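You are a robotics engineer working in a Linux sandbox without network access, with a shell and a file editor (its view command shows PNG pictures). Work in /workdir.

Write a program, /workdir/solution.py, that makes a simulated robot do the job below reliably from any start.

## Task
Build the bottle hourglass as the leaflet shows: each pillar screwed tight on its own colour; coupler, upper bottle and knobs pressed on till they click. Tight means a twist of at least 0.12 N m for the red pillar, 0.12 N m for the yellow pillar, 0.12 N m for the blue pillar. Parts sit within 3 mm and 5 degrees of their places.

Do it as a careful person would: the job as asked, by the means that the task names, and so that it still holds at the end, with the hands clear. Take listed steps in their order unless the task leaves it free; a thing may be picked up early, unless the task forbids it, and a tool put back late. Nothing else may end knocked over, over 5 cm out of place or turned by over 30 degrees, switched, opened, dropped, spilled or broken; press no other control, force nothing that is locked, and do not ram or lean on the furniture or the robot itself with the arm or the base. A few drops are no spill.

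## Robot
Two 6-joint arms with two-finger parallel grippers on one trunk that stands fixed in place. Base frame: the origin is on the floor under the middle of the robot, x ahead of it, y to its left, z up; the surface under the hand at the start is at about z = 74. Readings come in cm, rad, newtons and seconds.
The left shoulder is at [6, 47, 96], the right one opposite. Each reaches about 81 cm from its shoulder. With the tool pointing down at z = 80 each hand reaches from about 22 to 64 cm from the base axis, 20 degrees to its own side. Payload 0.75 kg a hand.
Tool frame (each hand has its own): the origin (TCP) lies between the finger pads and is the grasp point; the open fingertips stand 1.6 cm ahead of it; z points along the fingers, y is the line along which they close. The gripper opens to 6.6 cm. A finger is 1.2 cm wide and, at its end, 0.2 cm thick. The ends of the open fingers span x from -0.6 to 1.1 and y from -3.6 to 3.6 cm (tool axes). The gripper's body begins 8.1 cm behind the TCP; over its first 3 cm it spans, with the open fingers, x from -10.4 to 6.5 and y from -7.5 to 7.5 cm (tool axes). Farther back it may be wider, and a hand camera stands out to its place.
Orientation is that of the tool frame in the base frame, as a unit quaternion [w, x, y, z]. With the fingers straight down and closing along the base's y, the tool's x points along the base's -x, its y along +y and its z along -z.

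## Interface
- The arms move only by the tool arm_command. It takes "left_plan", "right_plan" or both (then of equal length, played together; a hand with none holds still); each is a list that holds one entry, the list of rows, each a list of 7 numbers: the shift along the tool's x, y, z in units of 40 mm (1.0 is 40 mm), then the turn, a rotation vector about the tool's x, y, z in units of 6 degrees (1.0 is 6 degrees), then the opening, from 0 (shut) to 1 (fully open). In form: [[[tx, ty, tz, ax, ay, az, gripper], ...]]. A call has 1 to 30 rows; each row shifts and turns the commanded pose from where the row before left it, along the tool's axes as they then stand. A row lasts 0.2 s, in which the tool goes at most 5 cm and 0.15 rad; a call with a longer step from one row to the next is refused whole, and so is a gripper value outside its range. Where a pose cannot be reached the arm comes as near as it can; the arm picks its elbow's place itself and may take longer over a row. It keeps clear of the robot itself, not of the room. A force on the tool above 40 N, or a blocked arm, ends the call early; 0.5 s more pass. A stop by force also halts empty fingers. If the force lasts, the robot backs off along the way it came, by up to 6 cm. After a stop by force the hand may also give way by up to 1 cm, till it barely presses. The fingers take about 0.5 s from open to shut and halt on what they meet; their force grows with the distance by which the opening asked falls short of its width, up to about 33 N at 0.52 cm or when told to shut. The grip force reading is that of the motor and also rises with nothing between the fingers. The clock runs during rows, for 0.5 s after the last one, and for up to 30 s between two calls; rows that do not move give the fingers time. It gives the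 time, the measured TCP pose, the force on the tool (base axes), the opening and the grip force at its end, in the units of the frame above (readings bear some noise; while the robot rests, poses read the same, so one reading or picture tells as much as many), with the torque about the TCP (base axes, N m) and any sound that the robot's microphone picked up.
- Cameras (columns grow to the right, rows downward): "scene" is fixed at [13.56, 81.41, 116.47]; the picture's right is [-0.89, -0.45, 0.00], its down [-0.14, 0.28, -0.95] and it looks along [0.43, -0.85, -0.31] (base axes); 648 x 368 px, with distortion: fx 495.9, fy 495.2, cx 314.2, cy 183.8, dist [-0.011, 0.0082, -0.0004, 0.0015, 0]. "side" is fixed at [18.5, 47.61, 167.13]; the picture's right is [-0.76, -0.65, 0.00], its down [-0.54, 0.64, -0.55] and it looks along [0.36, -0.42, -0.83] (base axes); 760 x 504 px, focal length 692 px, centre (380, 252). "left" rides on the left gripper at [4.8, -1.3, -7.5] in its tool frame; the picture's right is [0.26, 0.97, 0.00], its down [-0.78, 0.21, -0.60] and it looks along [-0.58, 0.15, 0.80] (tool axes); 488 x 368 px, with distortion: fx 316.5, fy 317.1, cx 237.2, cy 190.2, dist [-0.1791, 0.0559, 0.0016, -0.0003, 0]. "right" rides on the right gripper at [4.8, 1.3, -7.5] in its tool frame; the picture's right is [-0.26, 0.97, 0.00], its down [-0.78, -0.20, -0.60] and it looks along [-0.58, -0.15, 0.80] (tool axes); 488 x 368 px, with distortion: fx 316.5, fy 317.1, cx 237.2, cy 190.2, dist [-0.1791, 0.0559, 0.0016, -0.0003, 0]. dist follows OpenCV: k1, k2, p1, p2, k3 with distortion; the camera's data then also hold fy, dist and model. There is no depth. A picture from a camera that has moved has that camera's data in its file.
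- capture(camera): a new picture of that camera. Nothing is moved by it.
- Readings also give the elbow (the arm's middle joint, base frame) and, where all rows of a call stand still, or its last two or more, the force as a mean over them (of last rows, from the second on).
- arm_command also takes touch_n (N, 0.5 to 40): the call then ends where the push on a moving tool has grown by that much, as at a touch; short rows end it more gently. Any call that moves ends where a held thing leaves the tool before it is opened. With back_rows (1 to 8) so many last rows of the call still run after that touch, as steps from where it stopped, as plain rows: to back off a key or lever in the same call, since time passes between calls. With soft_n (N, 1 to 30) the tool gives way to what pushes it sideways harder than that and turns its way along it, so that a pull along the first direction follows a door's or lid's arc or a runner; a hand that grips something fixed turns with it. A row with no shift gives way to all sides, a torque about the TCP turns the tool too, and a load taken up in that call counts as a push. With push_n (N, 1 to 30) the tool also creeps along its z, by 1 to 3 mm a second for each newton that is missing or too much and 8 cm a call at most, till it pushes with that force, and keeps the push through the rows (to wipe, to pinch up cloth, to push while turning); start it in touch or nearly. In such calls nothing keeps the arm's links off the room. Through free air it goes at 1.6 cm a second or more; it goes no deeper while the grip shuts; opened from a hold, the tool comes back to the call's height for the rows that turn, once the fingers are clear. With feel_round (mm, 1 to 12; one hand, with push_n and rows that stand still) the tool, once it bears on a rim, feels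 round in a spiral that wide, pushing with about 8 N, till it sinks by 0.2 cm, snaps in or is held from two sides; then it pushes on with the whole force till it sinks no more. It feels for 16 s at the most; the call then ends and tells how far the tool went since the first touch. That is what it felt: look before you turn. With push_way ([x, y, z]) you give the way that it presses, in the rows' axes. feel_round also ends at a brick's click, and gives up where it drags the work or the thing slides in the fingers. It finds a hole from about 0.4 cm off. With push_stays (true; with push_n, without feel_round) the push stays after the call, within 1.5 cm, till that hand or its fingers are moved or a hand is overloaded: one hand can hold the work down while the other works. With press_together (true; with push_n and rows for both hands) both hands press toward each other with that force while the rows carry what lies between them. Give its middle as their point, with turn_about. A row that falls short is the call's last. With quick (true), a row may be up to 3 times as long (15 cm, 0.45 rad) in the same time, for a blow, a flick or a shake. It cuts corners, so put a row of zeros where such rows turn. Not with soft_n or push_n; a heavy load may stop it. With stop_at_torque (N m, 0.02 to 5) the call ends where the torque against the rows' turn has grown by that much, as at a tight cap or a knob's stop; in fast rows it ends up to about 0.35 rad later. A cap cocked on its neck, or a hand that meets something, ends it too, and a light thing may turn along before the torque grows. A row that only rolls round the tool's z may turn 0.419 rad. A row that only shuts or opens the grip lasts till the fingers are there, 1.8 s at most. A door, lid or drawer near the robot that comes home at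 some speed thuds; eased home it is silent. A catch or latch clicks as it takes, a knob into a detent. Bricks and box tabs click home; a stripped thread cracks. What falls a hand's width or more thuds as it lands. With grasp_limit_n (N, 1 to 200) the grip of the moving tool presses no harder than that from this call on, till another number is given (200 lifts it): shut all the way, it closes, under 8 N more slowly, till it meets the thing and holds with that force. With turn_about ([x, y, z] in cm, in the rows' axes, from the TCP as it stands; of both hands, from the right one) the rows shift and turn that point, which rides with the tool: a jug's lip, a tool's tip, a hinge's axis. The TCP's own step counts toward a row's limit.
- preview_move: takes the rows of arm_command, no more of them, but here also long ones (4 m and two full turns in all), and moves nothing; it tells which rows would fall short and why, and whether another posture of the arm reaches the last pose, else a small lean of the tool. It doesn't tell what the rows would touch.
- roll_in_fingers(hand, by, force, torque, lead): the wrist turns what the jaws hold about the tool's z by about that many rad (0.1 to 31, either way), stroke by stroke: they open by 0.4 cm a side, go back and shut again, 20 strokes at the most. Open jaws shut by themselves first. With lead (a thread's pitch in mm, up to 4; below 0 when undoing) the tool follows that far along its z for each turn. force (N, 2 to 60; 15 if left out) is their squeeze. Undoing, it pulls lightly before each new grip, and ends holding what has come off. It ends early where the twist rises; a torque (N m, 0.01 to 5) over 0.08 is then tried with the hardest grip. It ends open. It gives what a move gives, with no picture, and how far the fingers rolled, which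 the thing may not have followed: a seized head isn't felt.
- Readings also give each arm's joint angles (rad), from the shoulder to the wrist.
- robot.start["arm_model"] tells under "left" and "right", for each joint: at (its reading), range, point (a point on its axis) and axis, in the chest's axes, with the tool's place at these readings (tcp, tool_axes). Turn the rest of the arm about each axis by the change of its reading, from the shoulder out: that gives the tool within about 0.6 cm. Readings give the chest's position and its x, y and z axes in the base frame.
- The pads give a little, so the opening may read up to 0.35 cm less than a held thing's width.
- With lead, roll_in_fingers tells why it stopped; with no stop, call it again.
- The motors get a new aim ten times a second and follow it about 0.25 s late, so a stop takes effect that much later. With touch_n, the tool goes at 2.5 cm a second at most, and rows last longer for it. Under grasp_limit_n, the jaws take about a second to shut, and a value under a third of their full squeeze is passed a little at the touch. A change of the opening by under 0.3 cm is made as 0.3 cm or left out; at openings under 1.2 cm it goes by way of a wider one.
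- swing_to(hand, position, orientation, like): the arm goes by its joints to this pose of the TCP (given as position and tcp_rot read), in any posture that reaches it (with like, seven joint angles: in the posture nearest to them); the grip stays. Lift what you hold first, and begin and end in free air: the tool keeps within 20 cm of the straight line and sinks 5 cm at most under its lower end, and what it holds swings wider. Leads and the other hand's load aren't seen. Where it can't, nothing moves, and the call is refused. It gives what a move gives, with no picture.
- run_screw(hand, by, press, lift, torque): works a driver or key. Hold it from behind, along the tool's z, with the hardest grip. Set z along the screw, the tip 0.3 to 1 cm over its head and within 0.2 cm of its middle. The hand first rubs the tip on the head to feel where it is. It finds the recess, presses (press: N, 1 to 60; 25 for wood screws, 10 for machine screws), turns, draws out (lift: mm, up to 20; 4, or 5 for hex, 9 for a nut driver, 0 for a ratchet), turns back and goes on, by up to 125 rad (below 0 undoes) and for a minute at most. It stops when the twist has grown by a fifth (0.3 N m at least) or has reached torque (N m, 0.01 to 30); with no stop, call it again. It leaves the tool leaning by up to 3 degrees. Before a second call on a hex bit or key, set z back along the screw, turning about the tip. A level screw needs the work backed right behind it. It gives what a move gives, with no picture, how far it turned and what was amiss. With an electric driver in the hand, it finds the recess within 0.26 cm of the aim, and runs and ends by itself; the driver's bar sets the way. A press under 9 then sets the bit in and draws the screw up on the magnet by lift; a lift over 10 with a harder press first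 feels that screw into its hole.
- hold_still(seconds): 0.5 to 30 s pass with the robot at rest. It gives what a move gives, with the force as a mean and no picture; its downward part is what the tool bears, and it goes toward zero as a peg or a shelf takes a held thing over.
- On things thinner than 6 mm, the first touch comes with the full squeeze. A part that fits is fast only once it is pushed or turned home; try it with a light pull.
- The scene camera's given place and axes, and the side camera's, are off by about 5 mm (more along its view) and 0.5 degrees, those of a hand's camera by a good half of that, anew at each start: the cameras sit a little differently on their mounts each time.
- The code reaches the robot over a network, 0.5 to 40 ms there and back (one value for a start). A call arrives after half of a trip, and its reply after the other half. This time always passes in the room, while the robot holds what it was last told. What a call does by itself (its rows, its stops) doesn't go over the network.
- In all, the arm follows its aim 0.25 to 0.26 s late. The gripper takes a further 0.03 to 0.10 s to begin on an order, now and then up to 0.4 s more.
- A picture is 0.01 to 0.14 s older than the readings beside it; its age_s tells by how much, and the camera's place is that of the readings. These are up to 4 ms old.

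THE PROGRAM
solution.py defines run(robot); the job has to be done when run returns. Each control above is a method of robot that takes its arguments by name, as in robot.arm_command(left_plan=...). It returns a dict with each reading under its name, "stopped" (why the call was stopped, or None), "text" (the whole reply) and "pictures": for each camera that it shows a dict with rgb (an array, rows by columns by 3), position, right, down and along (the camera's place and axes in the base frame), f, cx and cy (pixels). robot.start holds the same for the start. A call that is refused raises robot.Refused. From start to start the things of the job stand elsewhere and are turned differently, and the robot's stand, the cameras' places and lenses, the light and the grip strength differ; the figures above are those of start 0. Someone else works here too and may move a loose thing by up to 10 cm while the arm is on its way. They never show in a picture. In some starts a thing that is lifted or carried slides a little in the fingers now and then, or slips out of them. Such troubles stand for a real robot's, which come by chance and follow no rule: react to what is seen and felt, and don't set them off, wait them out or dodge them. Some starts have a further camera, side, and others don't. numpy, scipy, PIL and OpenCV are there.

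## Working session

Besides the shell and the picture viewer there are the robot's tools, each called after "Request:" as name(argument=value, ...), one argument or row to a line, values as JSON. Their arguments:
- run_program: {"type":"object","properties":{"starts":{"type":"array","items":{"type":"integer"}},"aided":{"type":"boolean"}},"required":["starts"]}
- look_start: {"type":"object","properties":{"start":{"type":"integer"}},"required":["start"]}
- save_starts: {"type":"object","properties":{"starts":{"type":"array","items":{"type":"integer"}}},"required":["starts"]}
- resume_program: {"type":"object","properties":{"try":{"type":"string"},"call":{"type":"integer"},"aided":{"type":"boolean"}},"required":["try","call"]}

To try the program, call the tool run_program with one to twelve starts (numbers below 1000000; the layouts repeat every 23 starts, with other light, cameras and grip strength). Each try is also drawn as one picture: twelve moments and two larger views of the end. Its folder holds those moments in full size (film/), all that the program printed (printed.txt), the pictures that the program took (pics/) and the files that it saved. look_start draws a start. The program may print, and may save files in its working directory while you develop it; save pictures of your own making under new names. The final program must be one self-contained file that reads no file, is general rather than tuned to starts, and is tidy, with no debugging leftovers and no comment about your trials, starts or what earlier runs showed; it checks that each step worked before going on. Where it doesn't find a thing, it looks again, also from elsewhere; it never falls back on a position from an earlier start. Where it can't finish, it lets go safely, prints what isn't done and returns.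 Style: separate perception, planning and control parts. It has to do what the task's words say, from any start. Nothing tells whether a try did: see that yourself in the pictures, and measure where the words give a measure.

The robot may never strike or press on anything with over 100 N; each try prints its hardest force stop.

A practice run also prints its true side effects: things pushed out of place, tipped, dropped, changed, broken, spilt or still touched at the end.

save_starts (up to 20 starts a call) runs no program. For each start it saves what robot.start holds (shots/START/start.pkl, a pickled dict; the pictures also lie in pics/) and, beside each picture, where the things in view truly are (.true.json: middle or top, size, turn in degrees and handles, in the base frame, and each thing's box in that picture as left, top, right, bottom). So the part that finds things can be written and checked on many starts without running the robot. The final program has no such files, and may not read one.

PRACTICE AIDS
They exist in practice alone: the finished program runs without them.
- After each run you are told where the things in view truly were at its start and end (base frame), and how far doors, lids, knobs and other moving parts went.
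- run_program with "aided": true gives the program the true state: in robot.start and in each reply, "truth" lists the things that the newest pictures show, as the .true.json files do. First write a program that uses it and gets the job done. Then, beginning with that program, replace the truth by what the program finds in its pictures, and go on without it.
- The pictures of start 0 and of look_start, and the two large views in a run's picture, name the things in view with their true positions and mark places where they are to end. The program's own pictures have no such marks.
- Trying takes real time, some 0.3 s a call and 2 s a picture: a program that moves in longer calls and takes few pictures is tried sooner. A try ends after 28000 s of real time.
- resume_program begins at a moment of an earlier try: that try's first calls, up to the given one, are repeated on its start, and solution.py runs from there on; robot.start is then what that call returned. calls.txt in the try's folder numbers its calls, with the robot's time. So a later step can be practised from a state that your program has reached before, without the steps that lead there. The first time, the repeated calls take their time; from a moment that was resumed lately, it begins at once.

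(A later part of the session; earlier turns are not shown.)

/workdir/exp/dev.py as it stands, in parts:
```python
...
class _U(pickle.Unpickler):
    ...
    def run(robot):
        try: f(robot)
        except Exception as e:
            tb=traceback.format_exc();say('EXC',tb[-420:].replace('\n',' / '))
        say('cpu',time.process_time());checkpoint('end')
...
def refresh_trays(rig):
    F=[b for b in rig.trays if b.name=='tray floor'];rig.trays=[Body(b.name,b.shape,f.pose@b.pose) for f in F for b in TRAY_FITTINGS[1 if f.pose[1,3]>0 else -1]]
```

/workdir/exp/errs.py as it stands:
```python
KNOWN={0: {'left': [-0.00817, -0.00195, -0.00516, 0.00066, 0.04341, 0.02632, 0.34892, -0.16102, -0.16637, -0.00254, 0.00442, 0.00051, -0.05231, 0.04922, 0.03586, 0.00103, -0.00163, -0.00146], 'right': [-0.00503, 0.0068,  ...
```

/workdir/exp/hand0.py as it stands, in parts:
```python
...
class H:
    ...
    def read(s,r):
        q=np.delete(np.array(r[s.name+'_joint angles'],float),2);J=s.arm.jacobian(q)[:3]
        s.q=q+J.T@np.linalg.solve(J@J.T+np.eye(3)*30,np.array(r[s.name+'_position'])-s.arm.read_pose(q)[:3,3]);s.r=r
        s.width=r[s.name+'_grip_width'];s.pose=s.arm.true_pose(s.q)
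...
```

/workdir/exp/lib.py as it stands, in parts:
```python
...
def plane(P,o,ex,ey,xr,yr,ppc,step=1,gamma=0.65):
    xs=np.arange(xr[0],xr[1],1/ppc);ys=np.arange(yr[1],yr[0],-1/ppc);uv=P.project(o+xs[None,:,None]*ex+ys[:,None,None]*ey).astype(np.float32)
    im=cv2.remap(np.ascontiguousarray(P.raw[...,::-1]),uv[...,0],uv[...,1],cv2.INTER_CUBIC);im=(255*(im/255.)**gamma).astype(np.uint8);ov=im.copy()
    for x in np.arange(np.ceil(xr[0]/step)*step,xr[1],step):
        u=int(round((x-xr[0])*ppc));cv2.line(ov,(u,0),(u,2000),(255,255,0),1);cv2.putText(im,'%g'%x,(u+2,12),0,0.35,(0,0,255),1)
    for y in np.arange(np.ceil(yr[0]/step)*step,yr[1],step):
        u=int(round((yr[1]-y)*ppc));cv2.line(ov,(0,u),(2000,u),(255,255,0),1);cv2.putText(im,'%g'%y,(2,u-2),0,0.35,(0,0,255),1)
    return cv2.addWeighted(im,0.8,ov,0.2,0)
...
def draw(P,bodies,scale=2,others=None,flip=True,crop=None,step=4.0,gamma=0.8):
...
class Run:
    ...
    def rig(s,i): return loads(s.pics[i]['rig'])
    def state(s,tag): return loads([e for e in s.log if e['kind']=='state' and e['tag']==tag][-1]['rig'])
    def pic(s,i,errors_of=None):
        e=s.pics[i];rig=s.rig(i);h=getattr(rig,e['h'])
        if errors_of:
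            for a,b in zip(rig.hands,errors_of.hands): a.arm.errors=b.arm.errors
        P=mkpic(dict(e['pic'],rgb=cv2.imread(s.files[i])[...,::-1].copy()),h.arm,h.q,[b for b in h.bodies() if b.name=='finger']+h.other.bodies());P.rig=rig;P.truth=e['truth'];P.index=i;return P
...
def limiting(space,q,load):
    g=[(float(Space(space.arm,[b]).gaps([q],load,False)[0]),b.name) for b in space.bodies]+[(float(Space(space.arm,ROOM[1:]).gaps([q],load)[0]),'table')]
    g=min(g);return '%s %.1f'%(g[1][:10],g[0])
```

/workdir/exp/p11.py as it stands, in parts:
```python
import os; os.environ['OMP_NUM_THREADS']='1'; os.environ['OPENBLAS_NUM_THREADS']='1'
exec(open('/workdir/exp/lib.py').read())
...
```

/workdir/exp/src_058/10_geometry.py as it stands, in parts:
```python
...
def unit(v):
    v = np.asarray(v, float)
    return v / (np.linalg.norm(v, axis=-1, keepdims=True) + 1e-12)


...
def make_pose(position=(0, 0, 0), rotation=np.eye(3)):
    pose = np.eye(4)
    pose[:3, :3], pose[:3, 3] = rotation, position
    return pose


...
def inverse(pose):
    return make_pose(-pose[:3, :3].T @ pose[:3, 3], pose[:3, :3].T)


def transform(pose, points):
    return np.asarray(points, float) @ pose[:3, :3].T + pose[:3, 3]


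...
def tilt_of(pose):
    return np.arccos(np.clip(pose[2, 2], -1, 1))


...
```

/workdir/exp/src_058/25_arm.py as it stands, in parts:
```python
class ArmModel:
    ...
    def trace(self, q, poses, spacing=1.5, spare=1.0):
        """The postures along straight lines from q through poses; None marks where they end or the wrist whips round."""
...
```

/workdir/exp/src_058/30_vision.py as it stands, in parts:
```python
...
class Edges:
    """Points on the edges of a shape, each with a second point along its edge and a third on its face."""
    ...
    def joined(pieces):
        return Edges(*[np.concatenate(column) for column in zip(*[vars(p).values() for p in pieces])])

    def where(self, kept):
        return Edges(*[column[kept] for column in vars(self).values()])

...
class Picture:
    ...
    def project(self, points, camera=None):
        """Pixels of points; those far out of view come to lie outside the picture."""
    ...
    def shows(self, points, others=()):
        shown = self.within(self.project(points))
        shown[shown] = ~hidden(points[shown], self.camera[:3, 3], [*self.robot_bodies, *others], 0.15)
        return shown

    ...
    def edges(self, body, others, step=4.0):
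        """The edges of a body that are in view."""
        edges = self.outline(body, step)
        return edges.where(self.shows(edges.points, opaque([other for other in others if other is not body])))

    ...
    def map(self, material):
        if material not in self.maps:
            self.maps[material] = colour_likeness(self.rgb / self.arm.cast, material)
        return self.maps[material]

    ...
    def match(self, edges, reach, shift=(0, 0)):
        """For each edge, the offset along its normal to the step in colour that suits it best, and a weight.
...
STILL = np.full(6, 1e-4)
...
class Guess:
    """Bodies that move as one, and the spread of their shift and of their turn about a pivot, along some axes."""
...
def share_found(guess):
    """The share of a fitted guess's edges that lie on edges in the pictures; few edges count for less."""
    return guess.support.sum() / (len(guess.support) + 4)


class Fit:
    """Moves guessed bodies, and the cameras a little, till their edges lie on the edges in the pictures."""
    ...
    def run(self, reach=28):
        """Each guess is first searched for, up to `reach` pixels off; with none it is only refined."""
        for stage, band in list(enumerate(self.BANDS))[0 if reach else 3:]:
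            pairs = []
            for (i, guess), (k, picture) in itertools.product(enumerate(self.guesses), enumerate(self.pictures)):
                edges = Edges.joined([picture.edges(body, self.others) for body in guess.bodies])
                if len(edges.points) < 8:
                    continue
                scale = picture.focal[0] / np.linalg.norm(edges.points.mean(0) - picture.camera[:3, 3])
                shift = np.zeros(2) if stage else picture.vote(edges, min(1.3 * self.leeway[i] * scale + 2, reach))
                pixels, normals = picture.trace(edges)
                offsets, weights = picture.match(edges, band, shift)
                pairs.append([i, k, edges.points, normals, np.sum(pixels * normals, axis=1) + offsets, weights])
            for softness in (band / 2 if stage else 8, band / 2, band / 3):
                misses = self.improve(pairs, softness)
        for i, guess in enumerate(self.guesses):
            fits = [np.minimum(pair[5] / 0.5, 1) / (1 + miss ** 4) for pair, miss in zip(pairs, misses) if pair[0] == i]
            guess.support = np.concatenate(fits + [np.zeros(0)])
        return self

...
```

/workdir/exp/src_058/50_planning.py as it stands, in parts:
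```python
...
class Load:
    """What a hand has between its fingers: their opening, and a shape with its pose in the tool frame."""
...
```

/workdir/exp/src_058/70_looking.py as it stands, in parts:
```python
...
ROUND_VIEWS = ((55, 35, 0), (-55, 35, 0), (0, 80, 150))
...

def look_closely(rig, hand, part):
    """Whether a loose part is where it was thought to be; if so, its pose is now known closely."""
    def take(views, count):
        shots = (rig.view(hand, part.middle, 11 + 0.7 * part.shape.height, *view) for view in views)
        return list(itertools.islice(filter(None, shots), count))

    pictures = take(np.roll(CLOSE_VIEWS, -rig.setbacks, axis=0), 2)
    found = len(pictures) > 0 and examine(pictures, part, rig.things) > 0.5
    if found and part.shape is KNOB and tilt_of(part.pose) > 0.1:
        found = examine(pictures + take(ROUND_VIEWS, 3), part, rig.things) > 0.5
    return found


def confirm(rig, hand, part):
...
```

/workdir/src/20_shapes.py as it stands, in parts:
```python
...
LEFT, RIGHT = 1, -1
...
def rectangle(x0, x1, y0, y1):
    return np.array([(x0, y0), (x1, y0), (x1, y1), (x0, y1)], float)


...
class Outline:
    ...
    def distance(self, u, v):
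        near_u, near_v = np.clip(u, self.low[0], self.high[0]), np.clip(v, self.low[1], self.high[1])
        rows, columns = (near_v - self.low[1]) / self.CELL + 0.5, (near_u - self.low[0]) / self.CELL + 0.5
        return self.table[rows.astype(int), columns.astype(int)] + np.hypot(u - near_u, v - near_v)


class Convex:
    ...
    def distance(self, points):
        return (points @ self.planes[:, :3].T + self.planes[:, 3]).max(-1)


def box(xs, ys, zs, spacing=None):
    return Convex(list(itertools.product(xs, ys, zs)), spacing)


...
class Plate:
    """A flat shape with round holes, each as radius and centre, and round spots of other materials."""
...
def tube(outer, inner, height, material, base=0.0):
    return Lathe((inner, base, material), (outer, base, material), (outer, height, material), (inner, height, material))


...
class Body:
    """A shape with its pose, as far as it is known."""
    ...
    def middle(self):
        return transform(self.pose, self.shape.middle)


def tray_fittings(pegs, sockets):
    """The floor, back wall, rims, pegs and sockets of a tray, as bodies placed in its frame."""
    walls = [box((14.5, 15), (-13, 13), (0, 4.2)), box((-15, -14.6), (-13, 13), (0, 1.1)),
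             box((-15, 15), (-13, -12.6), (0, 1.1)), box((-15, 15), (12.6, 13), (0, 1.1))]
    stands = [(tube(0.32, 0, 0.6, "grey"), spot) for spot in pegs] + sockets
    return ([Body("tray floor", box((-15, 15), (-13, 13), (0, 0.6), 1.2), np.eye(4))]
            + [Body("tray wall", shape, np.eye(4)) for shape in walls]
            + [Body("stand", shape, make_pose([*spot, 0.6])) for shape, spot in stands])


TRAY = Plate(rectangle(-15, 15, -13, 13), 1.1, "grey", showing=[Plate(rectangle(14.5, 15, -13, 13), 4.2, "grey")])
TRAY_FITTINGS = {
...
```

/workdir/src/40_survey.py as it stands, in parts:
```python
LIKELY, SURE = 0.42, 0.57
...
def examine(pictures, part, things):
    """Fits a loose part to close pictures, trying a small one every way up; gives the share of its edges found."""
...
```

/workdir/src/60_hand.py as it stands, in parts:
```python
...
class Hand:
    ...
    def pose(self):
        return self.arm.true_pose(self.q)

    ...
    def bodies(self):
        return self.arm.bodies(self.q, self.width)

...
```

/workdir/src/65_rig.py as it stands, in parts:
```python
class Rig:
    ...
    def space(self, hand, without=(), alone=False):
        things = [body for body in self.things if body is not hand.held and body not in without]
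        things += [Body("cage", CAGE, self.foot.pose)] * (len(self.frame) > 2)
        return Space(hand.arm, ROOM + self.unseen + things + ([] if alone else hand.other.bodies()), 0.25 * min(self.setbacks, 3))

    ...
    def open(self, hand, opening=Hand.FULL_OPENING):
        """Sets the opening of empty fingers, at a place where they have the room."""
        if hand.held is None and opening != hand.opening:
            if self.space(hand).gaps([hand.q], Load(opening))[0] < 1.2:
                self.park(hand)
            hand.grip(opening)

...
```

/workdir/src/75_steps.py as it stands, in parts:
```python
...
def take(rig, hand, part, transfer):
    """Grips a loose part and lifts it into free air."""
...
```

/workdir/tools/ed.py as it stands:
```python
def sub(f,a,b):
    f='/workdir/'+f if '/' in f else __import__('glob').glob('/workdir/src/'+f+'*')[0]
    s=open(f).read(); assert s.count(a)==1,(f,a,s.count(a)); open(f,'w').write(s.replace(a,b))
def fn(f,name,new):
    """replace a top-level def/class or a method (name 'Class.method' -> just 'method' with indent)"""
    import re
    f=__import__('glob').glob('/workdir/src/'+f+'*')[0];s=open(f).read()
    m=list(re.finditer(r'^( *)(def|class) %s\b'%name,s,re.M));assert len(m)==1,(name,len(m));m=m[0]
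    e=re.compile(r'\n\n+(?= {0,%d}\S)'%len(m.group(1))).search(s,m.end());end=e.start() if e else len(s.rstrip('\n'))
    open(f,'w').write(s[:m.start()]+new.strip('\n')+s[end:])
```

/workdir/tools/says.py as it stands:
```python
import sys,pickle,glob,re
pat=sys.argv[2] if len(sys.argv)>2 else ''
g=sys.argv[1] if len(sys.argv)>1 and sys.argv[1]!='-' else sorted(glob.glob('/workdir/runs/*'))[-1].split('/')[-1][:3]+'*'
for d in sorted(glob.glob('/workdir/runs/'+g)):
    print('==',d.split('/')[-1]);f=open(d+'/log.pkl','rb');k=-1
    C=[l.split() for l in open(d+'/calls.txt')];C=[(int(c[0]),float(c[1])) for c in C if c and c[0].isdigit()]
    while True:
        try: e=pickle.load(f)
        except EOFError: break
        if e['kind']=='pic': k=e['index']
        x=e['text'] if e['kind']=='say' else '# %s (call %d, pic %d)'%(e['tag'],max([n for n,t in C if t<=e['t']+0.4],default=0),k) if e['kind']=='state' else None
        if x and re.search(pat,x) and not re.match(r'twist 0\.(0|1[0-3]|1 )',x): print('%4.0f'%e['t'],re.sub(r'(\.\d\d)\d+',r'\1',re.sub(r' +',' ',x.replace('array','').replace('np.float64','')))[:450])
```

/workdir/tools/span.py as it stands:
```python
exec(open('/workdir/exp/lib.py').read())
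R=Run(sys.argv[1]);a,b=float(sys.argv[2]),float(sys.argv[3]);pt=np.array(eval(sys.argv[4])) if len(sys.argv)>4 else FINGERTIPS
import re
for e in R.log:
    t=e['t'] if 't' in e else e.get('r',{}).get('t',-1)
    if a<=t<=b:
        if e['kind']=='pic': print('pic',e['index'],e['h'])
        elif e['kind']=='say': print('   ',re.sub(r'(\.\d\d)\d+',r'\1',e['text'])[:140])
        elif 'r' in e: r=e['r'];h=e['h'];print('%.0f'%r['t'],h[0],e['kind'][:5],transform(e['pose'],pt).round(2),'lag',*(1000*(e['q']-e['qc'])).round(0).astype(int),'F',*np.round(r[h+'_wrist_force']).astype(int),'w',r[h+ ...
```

Request:
resume_program(
  try="058_start472",
  call=827,
)

```text
start 472: the program ran to its end; ended at 1296 s after 144 calls; force stops 0; side effects: none; picture: runs/059_start472/film.png
truly, at the start (base frame, cm): hourglass foot middle [47.5, -0.1, 75.1], turned -93.0 degrees; brass collar middle [46.8, 38.4, 74.4], turned 79.0 degrees; brass collar middle [65.2, 9.9, 74.4], turned 43.0 degrees; brass collar middle [39.3, 24.6, 74.4], turned -112.0 degrees; three-armed yoke middle [51.6, 18.5, 76.0], turned 90.0 degrees; cork cup middle [39.4, -17.6, 75.7], turned 60.0 degrees; cork cup middle [43.3, -32.3, 75.7], turned -93.0 degrees; sand-filled mini bottle middle [54.4, -33.8, 79.1], turned 118.0 degrees; red pillar middle [65.0, 24.0, 86.0], turned -90.0 degrees; ball knob middle [39.1, 29.9, 75.1], turned -22.0 degrees; yellow pillar middle [65.0, 16.0, 86.0], turned -90.0 degrees; ball knob middle [61.0, 25.8, 75.7], turned -88.0 degrees; blue pillar middle [65.0, 32.0, 86.0], turned -90.0 degrees; ball knob middle [67.4, 27.7, 75.7], turned -98.0 degrees; neck coupler middle [40.0, -25.6, 76.1], turned 90.0 degrees; empty mini bottle middle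 [50.3, -16.9, 79.1], turned 176.0 degrees
truly, at the end (base frame, cm): hourglass foot middle [32.4, 4.9, 75.1], turned -90.0 degrees; brass collar middle [46.8, 38.4, 74.4], turned 79.0 degrees; brass collar middle [38.0, 4.9, 96.7], turned 34.0 degrees; brass collar middle [29.5, 9.7, 96.7], turned -25.0 degrees; three-armed yoke middle [31.7, 3.7, 95.8], turned 150.0 degrees; cork cup middle [32.4, 4.9, 76.4], turned -161.0 degrees; cork cup middle [32.4, 4.9, 94.9], turned 110.0 degrees; sand-filled mini bottle middle [32.4, 5.0, 81.1], turned -139.0 degrees; red pillar middle [38.0, 4.9, 86.8], turned -114.0 degrees; ball knob middle [39.1, 29.9, 75.1], turned -22.0 degrees; yellow pillar middle [29.5, 9.7, 86.8], turned -120.0 degrees; ball knob middle [60.8, 25.8, 75.7], turned -88.0 degrees; blue pillar middle [29.6, 0.0, 86.8], turned -97.0 degrees; ball knob middle [67.2, 27.7, 75.7], turned -98.0 degrees; neck coupler middle [32.4, 4.9, 85.7], turned 109.0 degrees; empty mini bottle middle [32.4, 4.9, 90.3], turned -147.0 degrees
resumed /workdir/runs/058_start472 mounted yoke 0.0112
Setback: something keeps the fingers from the collar on the yellow pillar
Setback: something keeps the fingers from the collar on the yellow pillar
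Setback: the collar on the yellow pillar cannot be taken as it lies
```

```bash
cd /workdir; python tools/says.py 059_start472 | grep -v -E "land|sight" | cut -c1-150; python tools/span.py 059_start472 1175 1225 | cut -c1-130
```

```text
== 059_start472
1094 weak None
1122 dragged [-1.25 -2.17 0. ] [-0.27 -0.16 -0.05] [-1.49 -2.39 -0.32]
1142 took collar on the red pillar 1.87 1.8 50 0.25
1147 bring [ 0.16 0.03 -0.06 -0.01 0.01 -0. ]
1173 enter [-0.03 0.04 0. ] [-0.07 -0. -0.51]
1175 press 2.0 [-0.09 -0.01 -0.24] [ 0.8 -1.9 3.7] 1.87 
1179 seated collar on the red pillar 0.69 [0.06 0.04 0. ] 0.75
1179 TRUTH collar on the red pillar [] []
1179 # mounted collar on the red pillar (call 892, pic 13)
1203 RETRY something keeps the fingers from the collar on the yellow pillar
1232 RETRY something keeps the fingers from the collar on the yellow pillar
1243 RETRY the collar on the yellow pillar cannot be taken as it lies
1266 took collar on the yellow pillar 1.87 1.8 80 0.26
1273 bring [-0.07 -0.23 -0.28 -0.05 -0. 0. ]
1288 enter [0. 0.01 0. ] [ 0.01 0.06 -0.41]
1289 press 2.0 [-0.02 0.12 -0.28] [ 6.1 -8.9 -0.2] 1.85 
1293 seated collar on the yellow pillar 0.62 [-0.04 0.06 -0.01] 0.89
1293 TRUTH collar on the yellow pillar [] []
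1293 # mounted collar on the yellow pillar (call 970, pic 33)
1293 cpu 45.09
1293 # end (call 970, pic 33)
1293 cpu 45.10
1293 # end (call 970, pic 33)
1176 l rows [38.11  3.96 96.85] lag -2 18 12 1 5 -6 F 2 -2 -1 w 1.87  
1177 l rows [38.11  3.95 96.87] lag -2 18 11 1 5 -6 F 1 -1 0 w 3.19  
1178 l rows [37.67  4.52 99.1 ] lag 0 32 14 6 10 -7 F 0 1 -5 w 3.19  
1179 r swing [ 40.35  -0.08 100.03] lag 0 0 0 0 0 0 F 8 6 1 w 6.56  
pic 12 right
pic 13 left
    sight [(634, 0.79), (158, 0.7)]
    seated collar on the red pillar 0.69 [0.06 0.04 0.  ] 0.75
    TRUTH collar on the red pillar [] []
1182 l rows [37.84  4.49 99.39] lag 0 29 12 -3 5 -7 F 3 -3 -2 w 6.58  
1185 l rows [38.41 15.48 91.49] lag 6 8 2 1 1 -2 F 1 0 3 w 6.58  
1186 l swing [36.17 24.13 77.9 ] lag 0 0 0 0 0 0 F 2 -1 4 w 6.58  
pic 14 left
1188 l rows [36.47 28.28 79.15] lag 7 22 14 -6 -7 10 F -2 0 -4 w 6.58  
1189 l swing [36.61 28.46 79.8 ] lag 0 0 0 0 0 0 F 1 -1 -4 w 6.58  
pic 15 left
1196 l rows [36.74 28.38 80.02] lag 3 19 10 -3 1 0 F -1 0 -3 w 3.67  
1200 l rows [38.62 24.34 77.25] lag -5 2 22 0 -7 13 F -8 4 2 w 3.67  
1200 l swing [39.24 23.99 76.7 ] lag 0 0 0 0 0 0 F -8 4 2 w 3.67  
pic 16 left
1202 l rows [39.37 24.03 74.89] lag 5 -7 13 -4 8 7 F -6 3 12 w 3.7  
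pic 17 left
1202 l rows [39.37 24.02 74.9 ] lag 4 -10 17 -3 3 9 F -8 5 12 w 3.7  
1203 l rows [39.38 24.02 74.9 ] lag -6 -6 8 -3 16 9 F -9 7 14 w 3.72  
    RETRY something keeps the fingers from the collar on the yellow pillar
1205 l rows [39.37 23.95 76.  ] lag -3 35 12 3 -2 -8 F -1 1 -5 w 3.67  
1209 l rows [ 32.05  31.65 104.68] lag 4 15 1 2 -1 -10 F 4 -3 3 w 3.67  
1210 l swing [ 30.15  32.97 106.47] lag 0 0 0 0 0 0 F 4 -2 3 w 3.67  
1212 l rows [ 30.09  33.04 106.45] lag 5 8 4 -1 1 -6 F 4 -2 4 w 6.58  
1214 l rows [36.03 27.6  86.96] lag 2 2 3 -6 3 7 F 0 -2 2 w 6.58  
1214 l swing [36.43 28.5  79.75] lag 0 0 0 0 0 0 F 2 -2 2 w 6.58  
pic 18 left
1216 l rows [36.4  26.35 79.47] lag -5 9 15 5 -5 -11 F -6 3 2 w 6.58  
1217 l swing [36.67 25.62 79.69] lag 0 0 0 0 0 0 F -5 4 1 w 6.58  
pic 19 left
1223 l rows [36.67 25.65 79.68] lag -5 8 12 0 4 -9 F -5 4 2 w 3.67  
```

```bash
cd /workdir && cat > exp/p13.py <<'E'
exec(open('/workdir/exp/lib.py').read())
R=Run('059_start472');ims=[]
for i in(14,16,17,21):
    P=R.pic(i);rig=P.rig;p=rig.parts[10];ims.append(draw(P,[p,Body('t',TRAY,rig.trays[0].pose)],1,[],flip=False))
    h=rig.left;sp=rig.space(h,[p],alone=True)
    print(i,p.pose[:3,3],tilt_of(p.pose),'z',h.pose[:3,2],'y',h.pose[:3,1],limiting(sp,h.q,Load(h.width)),h.width, transform(inverse(h.pose),p.middle))
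cv2.imwrite('v/a.png',np.vstack([np.hstack(ims[:2]),np.hstack(ims[2:])]))
E
python exp/p13.py
```

```text
14 [39.52 23.88 74.  ] 0.001371511364358797 z [ 0.28 -0.17 -0.94] y [ 0.23  0.97 -0.11] knob on th 2.8 6.58 [-1.72  0.9   5.79]
16 [39.49 23.99 73.98] 0.0 z [-0.33  0.09 -0.94] y [-0.26 -0.97  0.  ] tray wall 1.7 3.67 [ 1.37 -0.07  3.59]
17 [39.39 24.1  73.85] 0.010407171269728456 z [-0.33  0.09 -0.94] y [-0.26 -0.97  0.  ] tray wall 0.6 3.7 [ 0.57 -0.07  2.1 ]
21 [39.36 24.04 73.89] 0.009673922909431063 z [-0.34  0.09 -0.94] y [-0.26 -0.97  0.  ] table 0.6 3.72 [ 0.59 -0.12  1.89]
```

View /workdir/v/a.png

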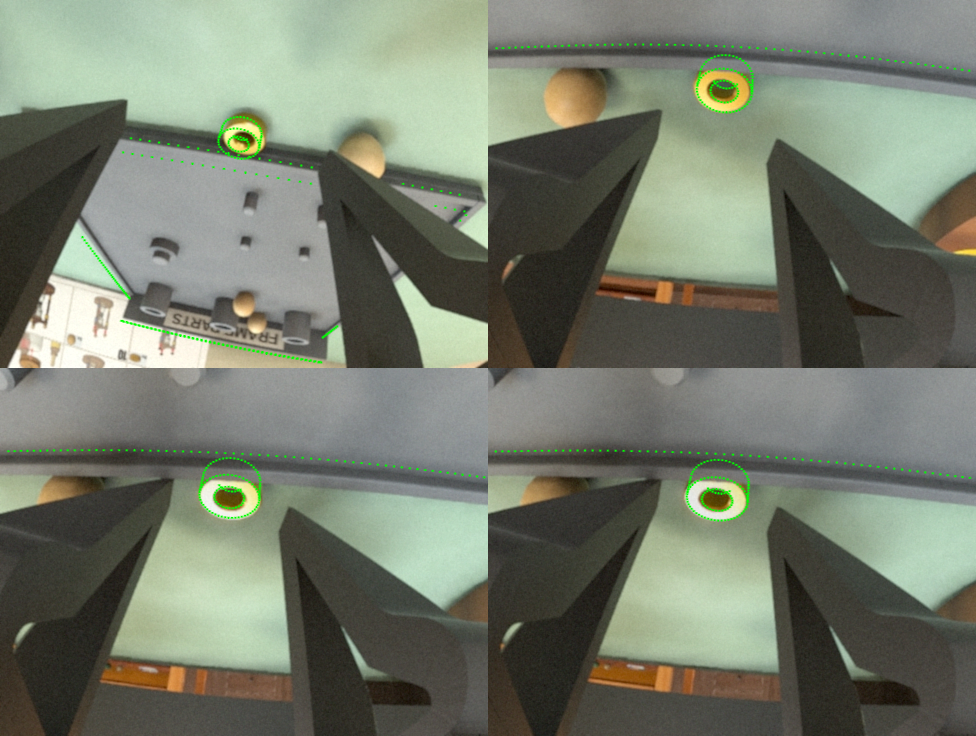

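```bash
cd /workdir && cat > /tmp/e.py <<'E'
exec(open('/workdir/tools/ed.py').read())
sub('20','''    walls = [box((14.5, 15), (-13, 13), (0, 4.2)), box((-15, -14.6), (-13, 13), (0, 1.1)),
             box((-15, 15), (-13, -12.6), (0, 1.1)), box((-15, 15), (12.6, 13), (0, 1.1))]
''','''    rims = (-15, -14.6, -13, 13), (-15, 15, -13, -12.6), (-15, 15, 12.6, 13)
    walls = [TRAY_BACK] + [Plate(rectangle(*rim), 1.1, "grey") for rim in rims]
''')
sub('20','''TRAY = Plate(rectangle(-15, 15, -13, 13), 1.1, "grey", showing=[Plate(rectangle(14.5, 15, -13, 13), 4.2, "grey")])''','''TRAY_BACK = Plate(rectangle(14.5, 15, -13, 13), 4.2, "grey")
TRAY = Plate(rectangle(-15, 15, -13, 13), 1.1, "grey", showing=[TRAY_BACK])''')
sub('30','''                edges = Edges.joined([picture.edges(body, self.others) for body in guess.bodies])''','''                edges = Edges.joined([picture.edges(body, self.others) for body in guess.bodies
                                      if not isinstance(body.shape, Convex)])''')
sub('70','''def look_closely(rig, hand, part):''','''def sight_neighbours(rig, pictures, part):
    """Fits the tray and the loose parts close to a part to its pictures, so that the gaps between them are known."""
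    groups = [[body for body in rig.trays if body.pose[1, 3] * side > 0] for side in (LEFT, RIGHT)]
    groups += [[other] for other in rig.things if other in rig.parts and other not in (part, *rig.frame)]
    guesses = [Guess(bodies, np.array([0.45, 0.45, 0.08, 0.002, 0.002, 0.01]), part.middle) for bodies in groups
               if any(body.shape.distance(transform(inverse(body.pose), part.middle[None])) < 6 for body in bodies)]
    before = {body: body.pose for guess in guesses for body in guess.bodies}
    Fit(pictures, [Guess([part], STILL)] + guesses, rig.things).run()
    say('neighbours', [(g.bodies[0].name[:6], len(g.support), round(float(share_found(g)), 2), (g.bodies[0].pose - before[g.bodies[0]])[:3, 3]) for g in guesses])
    for body in [body for guess in guesses if share_found(guess) < LIKELY for body in guess.bodies]:
        body.pose = before[body]


def look_closely(rig, hand, part):''')
sub('70','''        found = examine(pictures + take(ROUND_VIEWS, 3), part, rig.things) > 0.5
''','''        found = examine(pictures + take(ROUND_VIEWS, 3), part, rig.things) > 0.5
    if found:
        sight_neighbours(rig, pictures, part)
''')
E
python /tmp/e.py; cat > exp/p14.py <<'E'
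exec(open('/workdir/exp/lib.py').read())
say=lambda *a:print(*a)
ims=[]
for run,i,k in(('059_start472',14,10),('058_start472',204,9),('058_start464',243,11)):
    R=Run(run);P=[R.pic(i),R.pic(i+1)];rig=P[1].rig;refresh_trays(rig);p=rig.parts[k]
    t=time.time();print(examine(P,p,rig.things));t1=time.time();sight_neighbours(rig,P,p);print(t1-t,time.time()-t1,transform(inverse(rig.trays[0].pose),p.middle))
    for q in P: ims.append(draw(q,[p]+rig.trays[:16],1,rig.things,flip=False))
cv2.imwrite('v/a.png',np.vstack([np.hstack(ims[0::2]),np.hstack(ims[1::2])]))
E
python exp/p14.py
```

```text
0.802428771270422
neighbours [('tray f', 1028, 0.49, array([ 0.07,  0.12, -0.19])), ('knob o', 83, 0.86, array([-0.22,  0.01,  0.07]))]
1.7693955898284912 0.7471752166748047 [-16.92   0.64   0.75]
0.7736645615586398
neighbours [('tray f', 432, 0.66, array([-0.61,  0.38,  0.09]))]
1.757080078125 0.5943002700805664 [  9.7  -14.24   0.51]
0.7774535082913143
neighbours [('tray f', 610, 0.68, array([ 0.31,  0.49, -0.17]))]
1.876518726348877 0.6384570598602295 [ -0.6  -14.41   0.67]
```

View /workdir/v/a.png

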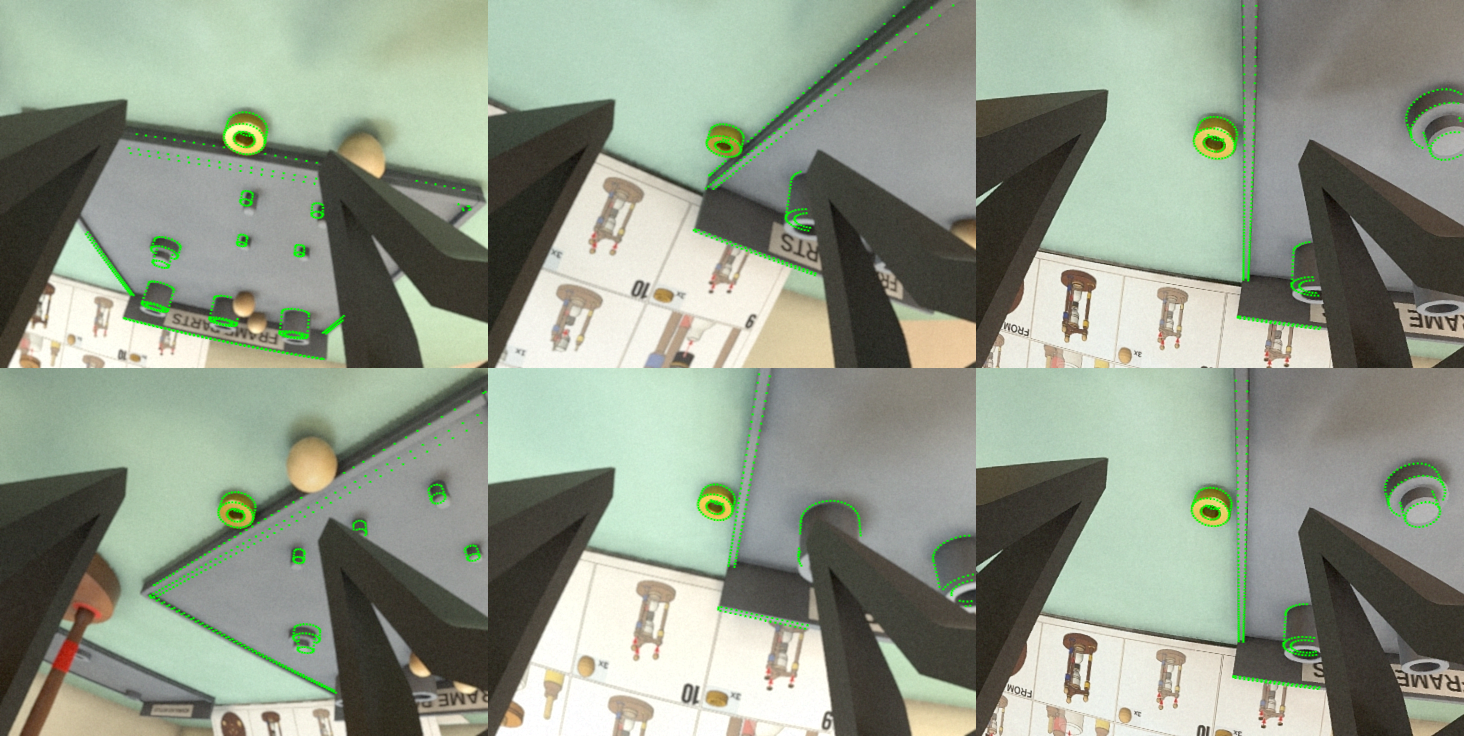

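```bash
cd /workdir && cat > exp/p15.py <<'E'
exec(open('/workdir/exp/lib.py').read())
R=Run('058_start465');S=R.state('end');refresh_trays(S);t=S.trays[0];n=len(R.pics)
def sc(k,pts):
    P=R.pic(k);c=transform(t.pose,pts);return P.shows(c).mean()/np.linalg.norm(P.camera[:3,3]-c.mean(0))**0.5
ims=[]
for pts in([[-12,1,1],[-6.7,9.4,1],[-12,9.4,1],[-15,5,1]],[[9.3,-8,3],[9.3,0,3],[15,0,4]]):
    K=sorted(range(n-75,n),key=lambda k:-sc(k,pts))[:3];print(K)
    for k in K: P=R.pic(k);ims.append(draw(P,S.trays[:16],1,S.trays,flip=True,step=6))
cv2.imwrite('v/a.png',np.vstack([np.hstack(ims[:3]),np.hstack(ims[3:])]))
E
python exp/p15.py
```

```text
[234, 236, 207]
[182, 192, 202]
```

View /workdir/v/a.png

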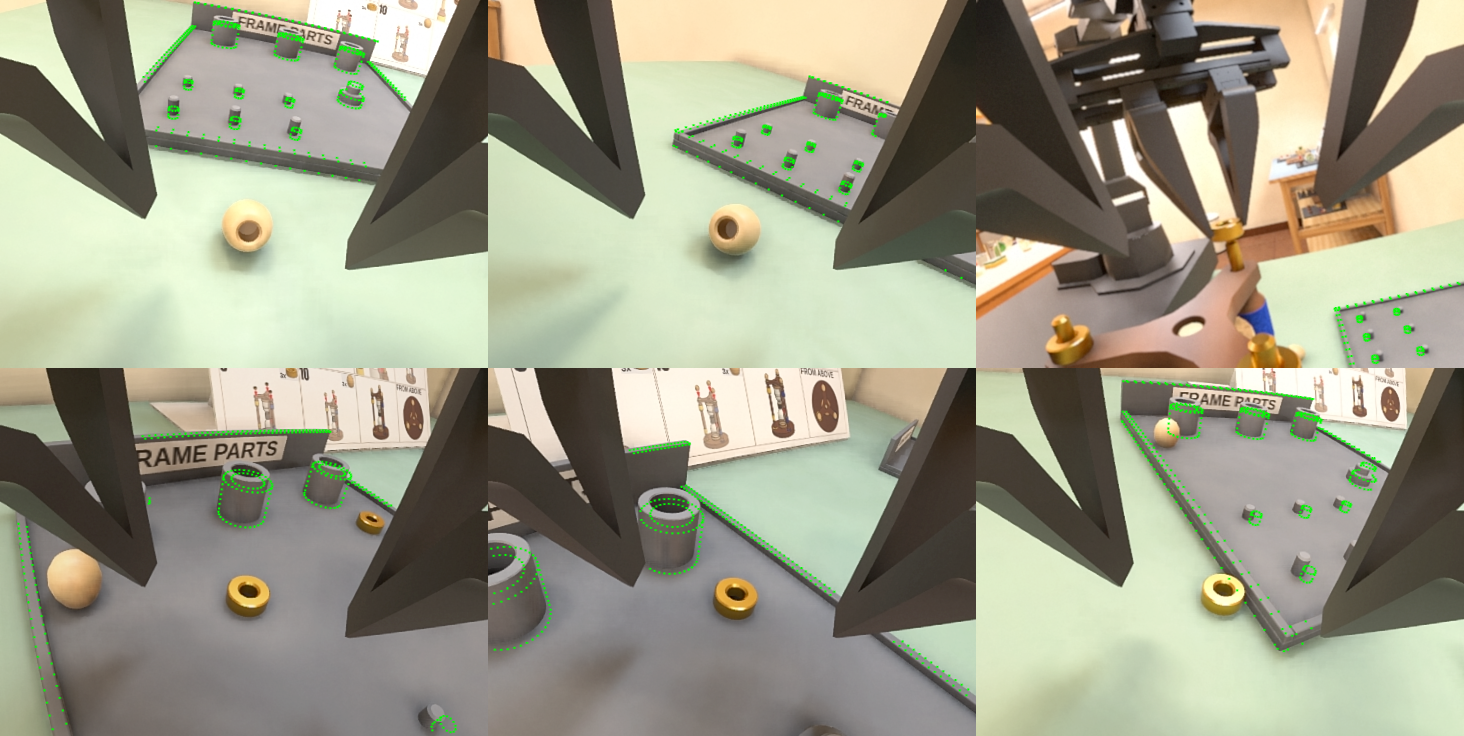

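```bash
cd /workdir && cat > exp/p16.py <<'E'
import os; os.environ['OMP_NUM_THREADS']='1'; os.environ['OPENBLAS_NUM_THREADS']='1'
exec(open('/workdir/exp/lib.py').read())
cv2.setNumThreads(1)
from multiprocessing import Pool
side=int(sys.argv[1])
def model(v):
    W=v['w'];B=[Body('tray floor',box((v['x0'],v['x1']),(v['y0'],v['y1']),(0,0.6)),np.eye(4))]
    B+=[Body('w',Plate(rectangle(*r),h,'grey'),np.eye(4)) for r,h in(((v['x1']-v['wb'],v['x1'],v['y0'],v['y1']),v['hb']),((v['x0'],v['x0']+W,v['y0'],v['y1']),v['hf']),((v['x0'],v['x1'],v['y0'],v['y0']+W),v['h']),((v['x0'],v['x1'],v['y1']-W,v['y1']),v['h']))]
    if side>0:
        B+=[Body('s',tube(v['so'],v['si'],v['sh'],'grey'),make_pose([v['sx'],y,0.6])) for y in(-8,0,8)]
        B+=[Body('p',tube(v['pr'],0,v['ph%d'%k],'grey'),make_pose([v['px%d'%k],v['py']+d,0.6])) for k in(0,1) for d in(-4.2,0,4.2)]
        B+=[Body('y',tube(v['yr%d'%k],0,v['yh%d'%k],'grey'),make_pose([v['yx'],v['yy'],0.6])) for k in(0,1)]
    else:
        B+=[Body('s',tube(v['o%d'%k],v['i%d'%k],v['h%d'%k],'grey'),make_pose([v['sx%d'%k],v['sy%d'%k],0.6])) for k in(0,1)]
    return B
V=dict(x0=-15,x1=15,y0=-13,y1=13,w=.4,wb=.5,hb=4.2,hf=1.1,h=1.1)
V.update(dict(so=1.55,si=1.05,sh=2.9,sx=9.3,pr=.35,ph0=1.1,ph1=.7,px0=-12,px1=-6.7,py=5.2,yr0=1.15,yr1=.68,yh0=.85,yh1=1.9,yx=-3,yy=-5.3) if side>0 else dict(o0=1.8,i0=1,h0=1.5,sx0=8,sy0=-7,o1=1.8,i1=.75,h1=.9,sx1=-10,sy1=7.5))
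if len(sys.argv)>2: V.update(eval(sys.argv[2]))
def job(d):
    R=Run(os.path.basename(d));S=R.state('end');t=[b for b in S.trays if b.name=='tray floor' and b.pose[1,3]*side>0][0];n=len(R.pics);c=transform(t.pose,t.shape.points[::9])
    K=[]
    for k in range(n-(75 if side>0 else 140),n):
        if R.pics[k]['h']!=('left' if side>0 else 'right'): continue
        P=R.pic(k);s=np.mean(P.shows(c)/np.linalg.norm(P.camera[:3,3]-c,axis=1))
        K.append((-s,k,P))
    P=[x[2] for x in sorted(K)[:8]];v=dict(V);pose=t.pose
    place=lambda v:[Body(b.name,b.shape,pose@b.pose) for b in model(v)]
    for it in range(3):
        B=place(v);g=Guess(B,np.array([.5,.5,.1,.003,.003,.02]));Fit(P,[g],[],np.array([.3]*3+[.008]*3)).run(10 if it<2 else 2);pose=B[0].pose;B=place(v)
        # linear step on the parameters with free cameras
        rows=[];keys=list(v);Bs={k:place({**v,k:v[k]+0.02}) for k in keys}
        N=np.diag([1/.4**2]*len(keys)+([1/.3**2]*3+[1/.008**2]*3)*len(P));G=np.zeros(len(N))
        for j,p in enumerate(P):
            for bi,b in enumerate(B[1:],1):
                e=p.edges(b,B)
                if len(e.points)<2: continue
                px,nm=p.trace(e);off,w=p.match(e,3.0);sl=np.sum((p.project(e.points+0.01*np.eye(3)[:,None])-px)*nm,axis=2).T/0.01
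                J=np.zeros((len(off),len(N)));J[:,len(keys)+6*j:len(keys)+6*j+6]=-np.c_[sl,np.cross(e.points-p.camera[:3,3],sl)]
                for ki,k in enumerate(keys):
                    b2=Bs[k][bi]
                    if np.array_equal(b2.pose,b.pose) and b2.shape.points.shape==b.shape.points.shape and np.allclose(b2.shape.points,b.shape.points): continue
                    L=transform(inverse(b.pose),e.points);s1,s2=b.shape,b2.shape
                    if isinstance(s1,Plate):
                        l1,h1,l2,h2=s1.corners.min(0),s1.corners.max(0),s2.corners.min(0),s2.corners.max(0);L2=np.c_[l2+(L[:,:2]-l1)/(h1-l1)*(h2-l2),L[:,2]*s2.height/s1.height]
                    else:
                        r=np.hypot(*L[:,:2].T)+1e-9;r2=np.where(r>s1.radius-0.02,s2.radius,s2.profile[0,0]);L2=np.c_[L[:,:2]*(r2/r)[:,None],L[:,2]*s2.height/s1.height]
                    J[:,ki]=np.sum((transform(b2.pose,L2)-e.points)*sl,axis=1)/0.02
                Wt=w/(1+(off/2)**2)**2/1.0;N+=(J.T*Wt)@J;G+=(J.T*Wt)@off
        st=np.linalg.solve(N,G)
        for k,s in zip(keys,st): v[k]+=s
    return v,share_found(g)
with Pool(2) as Pl: O=Pl.map(job,sorted(glob.glob('/workdir/runs/058_start4[67][01356]')))
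print([round(s,2) for _,s in O]);print({k:round(float(np.median([v[k] for v,_ in O])),2) for k in V});print({k:round(float(np.std([v[k] for v,_ in O])),2) for k in V})
E
time python exp/p16.py 1; python exp/p16.py -1
```

```text
[np.float64(0.63), np.float64(0.82), np.float64(0.73), np.float64(0.66), np.float64(0.74), np.float64(0.77)]
{'x0': -15.04, 'x1': 14.56, 'y0': -12.94, 'y1': 12.91, 'w': 0.43, 'wb': 0.41, 'hb': 4.12, 'hf': 1.06, 'h': 1.02, 'so': 1.49, 'si': 0.94, 'sh': 2.95, 'sx': 9.03, 'pr': 0.35, 'ph0': 1.09, 'ph1': 0.68, 'px0': -12.04, 'px1': -6.71, 'py': 5.21, 'yr0': 1.15, 'yr1': 0.62, 'yh0': 0.87, 'yh1': 1.66, 'yx': -3.03, 'yy': -5.43}
{'x0': 0.05, 'x1': 0.26, 'y0': 0.05, 'y1': 0.1, 'w': 0.02, 'wb': 0.2, 'hb': 0.07, 'hf': 0.04, 'h': 0.04, 'so': 0.01, 'si': 0.09, 'sh': 0.02, 'sx': 0.09, 'pr': 0.02, 'ph0': 0.09, 'ph1': 0.04, 'px0': 0.03, 'px1': 0.03, 'py': 0.11, 'yr0': 0.02, 'yr1': 0.01, 'yh0': 0.01, 'yh1': 0.08, 'yx': 0.07, 'yy': 0.07}
[np.float64(0.61), np.float64(0.62), np.float64(0.75), np.float64(0.64), np.float64(0.66), np.float64(0.74)]
{'x0': -15.16, 'x1': 15.05, 'y0': -13.02, 'y1': 12.83, 'w': 0.45, 'wb': 0.56, 'hb': 4.17, 'hf': 1.03, 'h': 1.09, 'o0': 1.79, 'i0': 0.99, 'h0': 1.48, 'sx0': 8.1, 'sy0': -7.02, 'o1': 1.76, 'i1': 0.75, 'h1': 0.9, 'sx1': -10.07, 'sy1': 7.35}
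{'x0': 0.22, 'x1': 0.27, 'y0': 0.04, 'y1': 0.17, 'w': 0.02, 'wb': 0.21, 'hb': 0.05, 'hf': 0.1, 'h': 0.05, 'o0': 0.02, 'i0': 0.02, 'h0': 0.03, 'sx0': 0.06, 'sy0': 0.06, 'o1': 0.07, 'i1': 0.06, 'h1': 0.2, 'sx1': 0.12, 'sy1': 0.1}
real	0m29.408s
user	0m55.155s
sys	0m1.710s
```

```bash
cd /workdir && python exp/p16.py 1 "dict(x1=14.2,sx=9.0,sh=3,so=1.5,si=.9,yh1=1.6,yr1=.62,h=1.05,hf=1.05)" | cut -c1-330; python exp/p16.py 1 "dict(x1=15,sx=9.0,sh=3,so=1.5,si=.9,yh1=1.6,yr1=.62,h=1.05,hf=1.05)" | cut -c1-330
```

```text
[np.float64(0.71), np.float64(0.86), np.float64(0.74), np.float64(0.77), np.float64(0.82), np.float64(0.79)]
{'x0': -15.0, 'x1': 14.35, 'y0': -12.94, 'y1': 12.96, 'w': 0.43, 'wb': 0.43, 'hb': 4.11, 'hf': 1.04, 'h': 1.03, 'so': 1.49, 'si': 0.91, 'sh': 2.96, 'sx': 9.0, 'pr': 0.36, 'ph0': 1.08, 'ph1': 0.68, 'px0': -11.98, 'px1': -6.7, 'py': 5.25, 'yr0': 1.17, 'yr1': 0.62, 'yh0': 0.86, 'yh1': 1.58, 'yx': -3.03, 'yy': -5.44}
{'x0': 0.05, 'x1': 0.25, 'y0': 0.04, 'y1': 0.1, 'w': 0.02, 'wb': 0.23, 'hb': 0.02, 'hf': 0.04, 'h': 0.03, 'so': 0.0, 'si': 0.01, 'sh': 0.01, 'sx': 0.04, 'pr': 0.02, 'ph0': 0.06, 'ph1': 0.01, 'px0': 0.02, 'px1': 0.02, 'py': 0.1, 'yr0': 0.03, 'yr1': 0.04, 'yh0': 0.05, 'yh1': 0.03, 'yx': 0.05, 'yy': 0.06}
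[np.float64(0.68), np.float64(0.72), np.float64(0.75), np.float64(0.68), np.float64(0.81), np.float64(0.77)]
{'x0': -15.06, 'x1': 14.69, 'y0': -12.95, 'y1': 12.94, 'w': 0.43, 'wb': 0.46, 'hb': 4.03, 'hf': 1.05, 'h': 1.02, 'so': 1.49, 'si': 0.91, 'sh': 2.95, 'sx': 8.93, 'pr': 0.35, 'ph0': 1.09, 'ph1': 0.7, 'px0': -12.03, 'px1': -6.73, 'py': 5.22, 'yr0': 1.16, 'yr1': 0.62, 'yh0': 0.86, 'yh1': 1.58, 'yx': -3.06, 'yy': -5.44}
{'x0': 0.07, 'x1': 0.42, 'y0': 0.04, 'y1': 0.09, 'w': 0.02, 'wb': 0.19, 'hb': 0.07, 'hf': 0.12, 'h': 0.04, 'so': 0.01, 'si': 0.01, 'sh': 0.01, 'sx': 0.08, 'pr': 0.02, 'ph0': 0.07, 'ph1': 0.03, 'px0': 0.03, 'px1': 0.04, 'py': 0.08, 'yr0': 0.03, 'yr1': 0.03, 'yh0': 0.02, 'yh1': 0.03, 'yx': 0.07, 'yy': 0.06}
```

```bash
cd /workdir && python exp/p16.py 1 "dict(x1=13.9,sx=9.0,sh=3,so=1.5,si=.9,yh1=1.6,yr1=.62,h=1.05,hf=1.05,hb=4.3)" | cut -c1-130; python exp/p16.py -1 "dict(x1=14.4,h=1.05,hf=1.05,hb=4.2)" | cut -c1-330; cat > exp/p17.py <<'E'
exec(open('/workdir/exp/lib.py').read())
ims=[]
for run in('058_start465','058_start472','058_start464'):
  R=Run(run);S=R.state('end');t=S.trays[0];n=len(R.pics);c=transform(t.pose,[[14,-13,1],[9.3,-8,3],[12,-13,1]])
  def sc(k):
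    P=R.pic(k);d=P.camera[:3,3]-c.mean(0);return P.shows(c).mean()*(abs(unit(d)[1])+abs(unit(d)[2]))**2/np.linalg.norm(d)**.5
  k=max(range(n),key=sc);P=R.pic(k);print(k,P.camera[:3,3]);ims.append(plane(P,transform(t.pose,[0,0,0.6]),t.pose[:3,0],t.pose[:3,1],(5,19),(-16,-3),30))
cv2.imwrite('v/a.png',np.hstack(ims))
E
python exp/p17.py
```

```text
[np.float64(0.7), np.float64(0.84), np.float64(0.75), np.float64(0.78), np.float64(0.82), np.float64(0.79)]
{'x0': -15.02, 'x1': 13.96, 'y0': -12.94, 'y1': 12.96, 'w': 0.43, 'wb': 0.35, 'hb': 4.12, 'hf': 1.04, 'h': 1.03, 'so': 1.49, 'si':
{'x0': 0.05, 'x1': 0.21, 'y0': 0.04, 'y1': 0.1, 'w': 0.02, 'wb': 0.2, 'hb': 0.07, 'hf': 0.04, 'h': 0.03, 'so': 0.0, 'si': 0.01, 's
[np.float64(0.66), np.float64(0.66), np.float64(0.79), np.float64(0.74), np.float64(0.71), np.float64(0.81)]
{'x0': -15.3, 'x1': 14.43, 'y0': -12.98, 'y1': 12.76, 'w': 0.44, 'wb': 0.52, 'hb': 4.15, 'hf': 1.0, 'h': 1.04, 'o0': 1.77, 'i0': 0.98, 'h0': 1.47, 'sx0': 8.13, 'sy0': -7.01, 'o1': 1.75, 'i1': 0.75, 'h1': 0.94, 'sx1': -10.1, 'sy1': 7.33}
{'x0': 0.16, 'x1': 0.16, 'y0': 0.05, 'y1': 0.11, 'w': 0.01, 'wb': 0.22, 'hb': 0.02, 'hf': 0.08, 'h': 0.04, 'o0': 0.01, 'i0': 0.03, 'h0': 0.02, 'sx0': 0.06, 'sy0': 0.05, 'o1': 0.11, 'i1': 0.1, 'h1': 0.15, 'sx1': 0.26, 'sy1': 0.14}
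213 [59.88 42.47 86.45]
209 [57.48 21.56 89.28]
86 [ 55.34  26.32 105.14]
```

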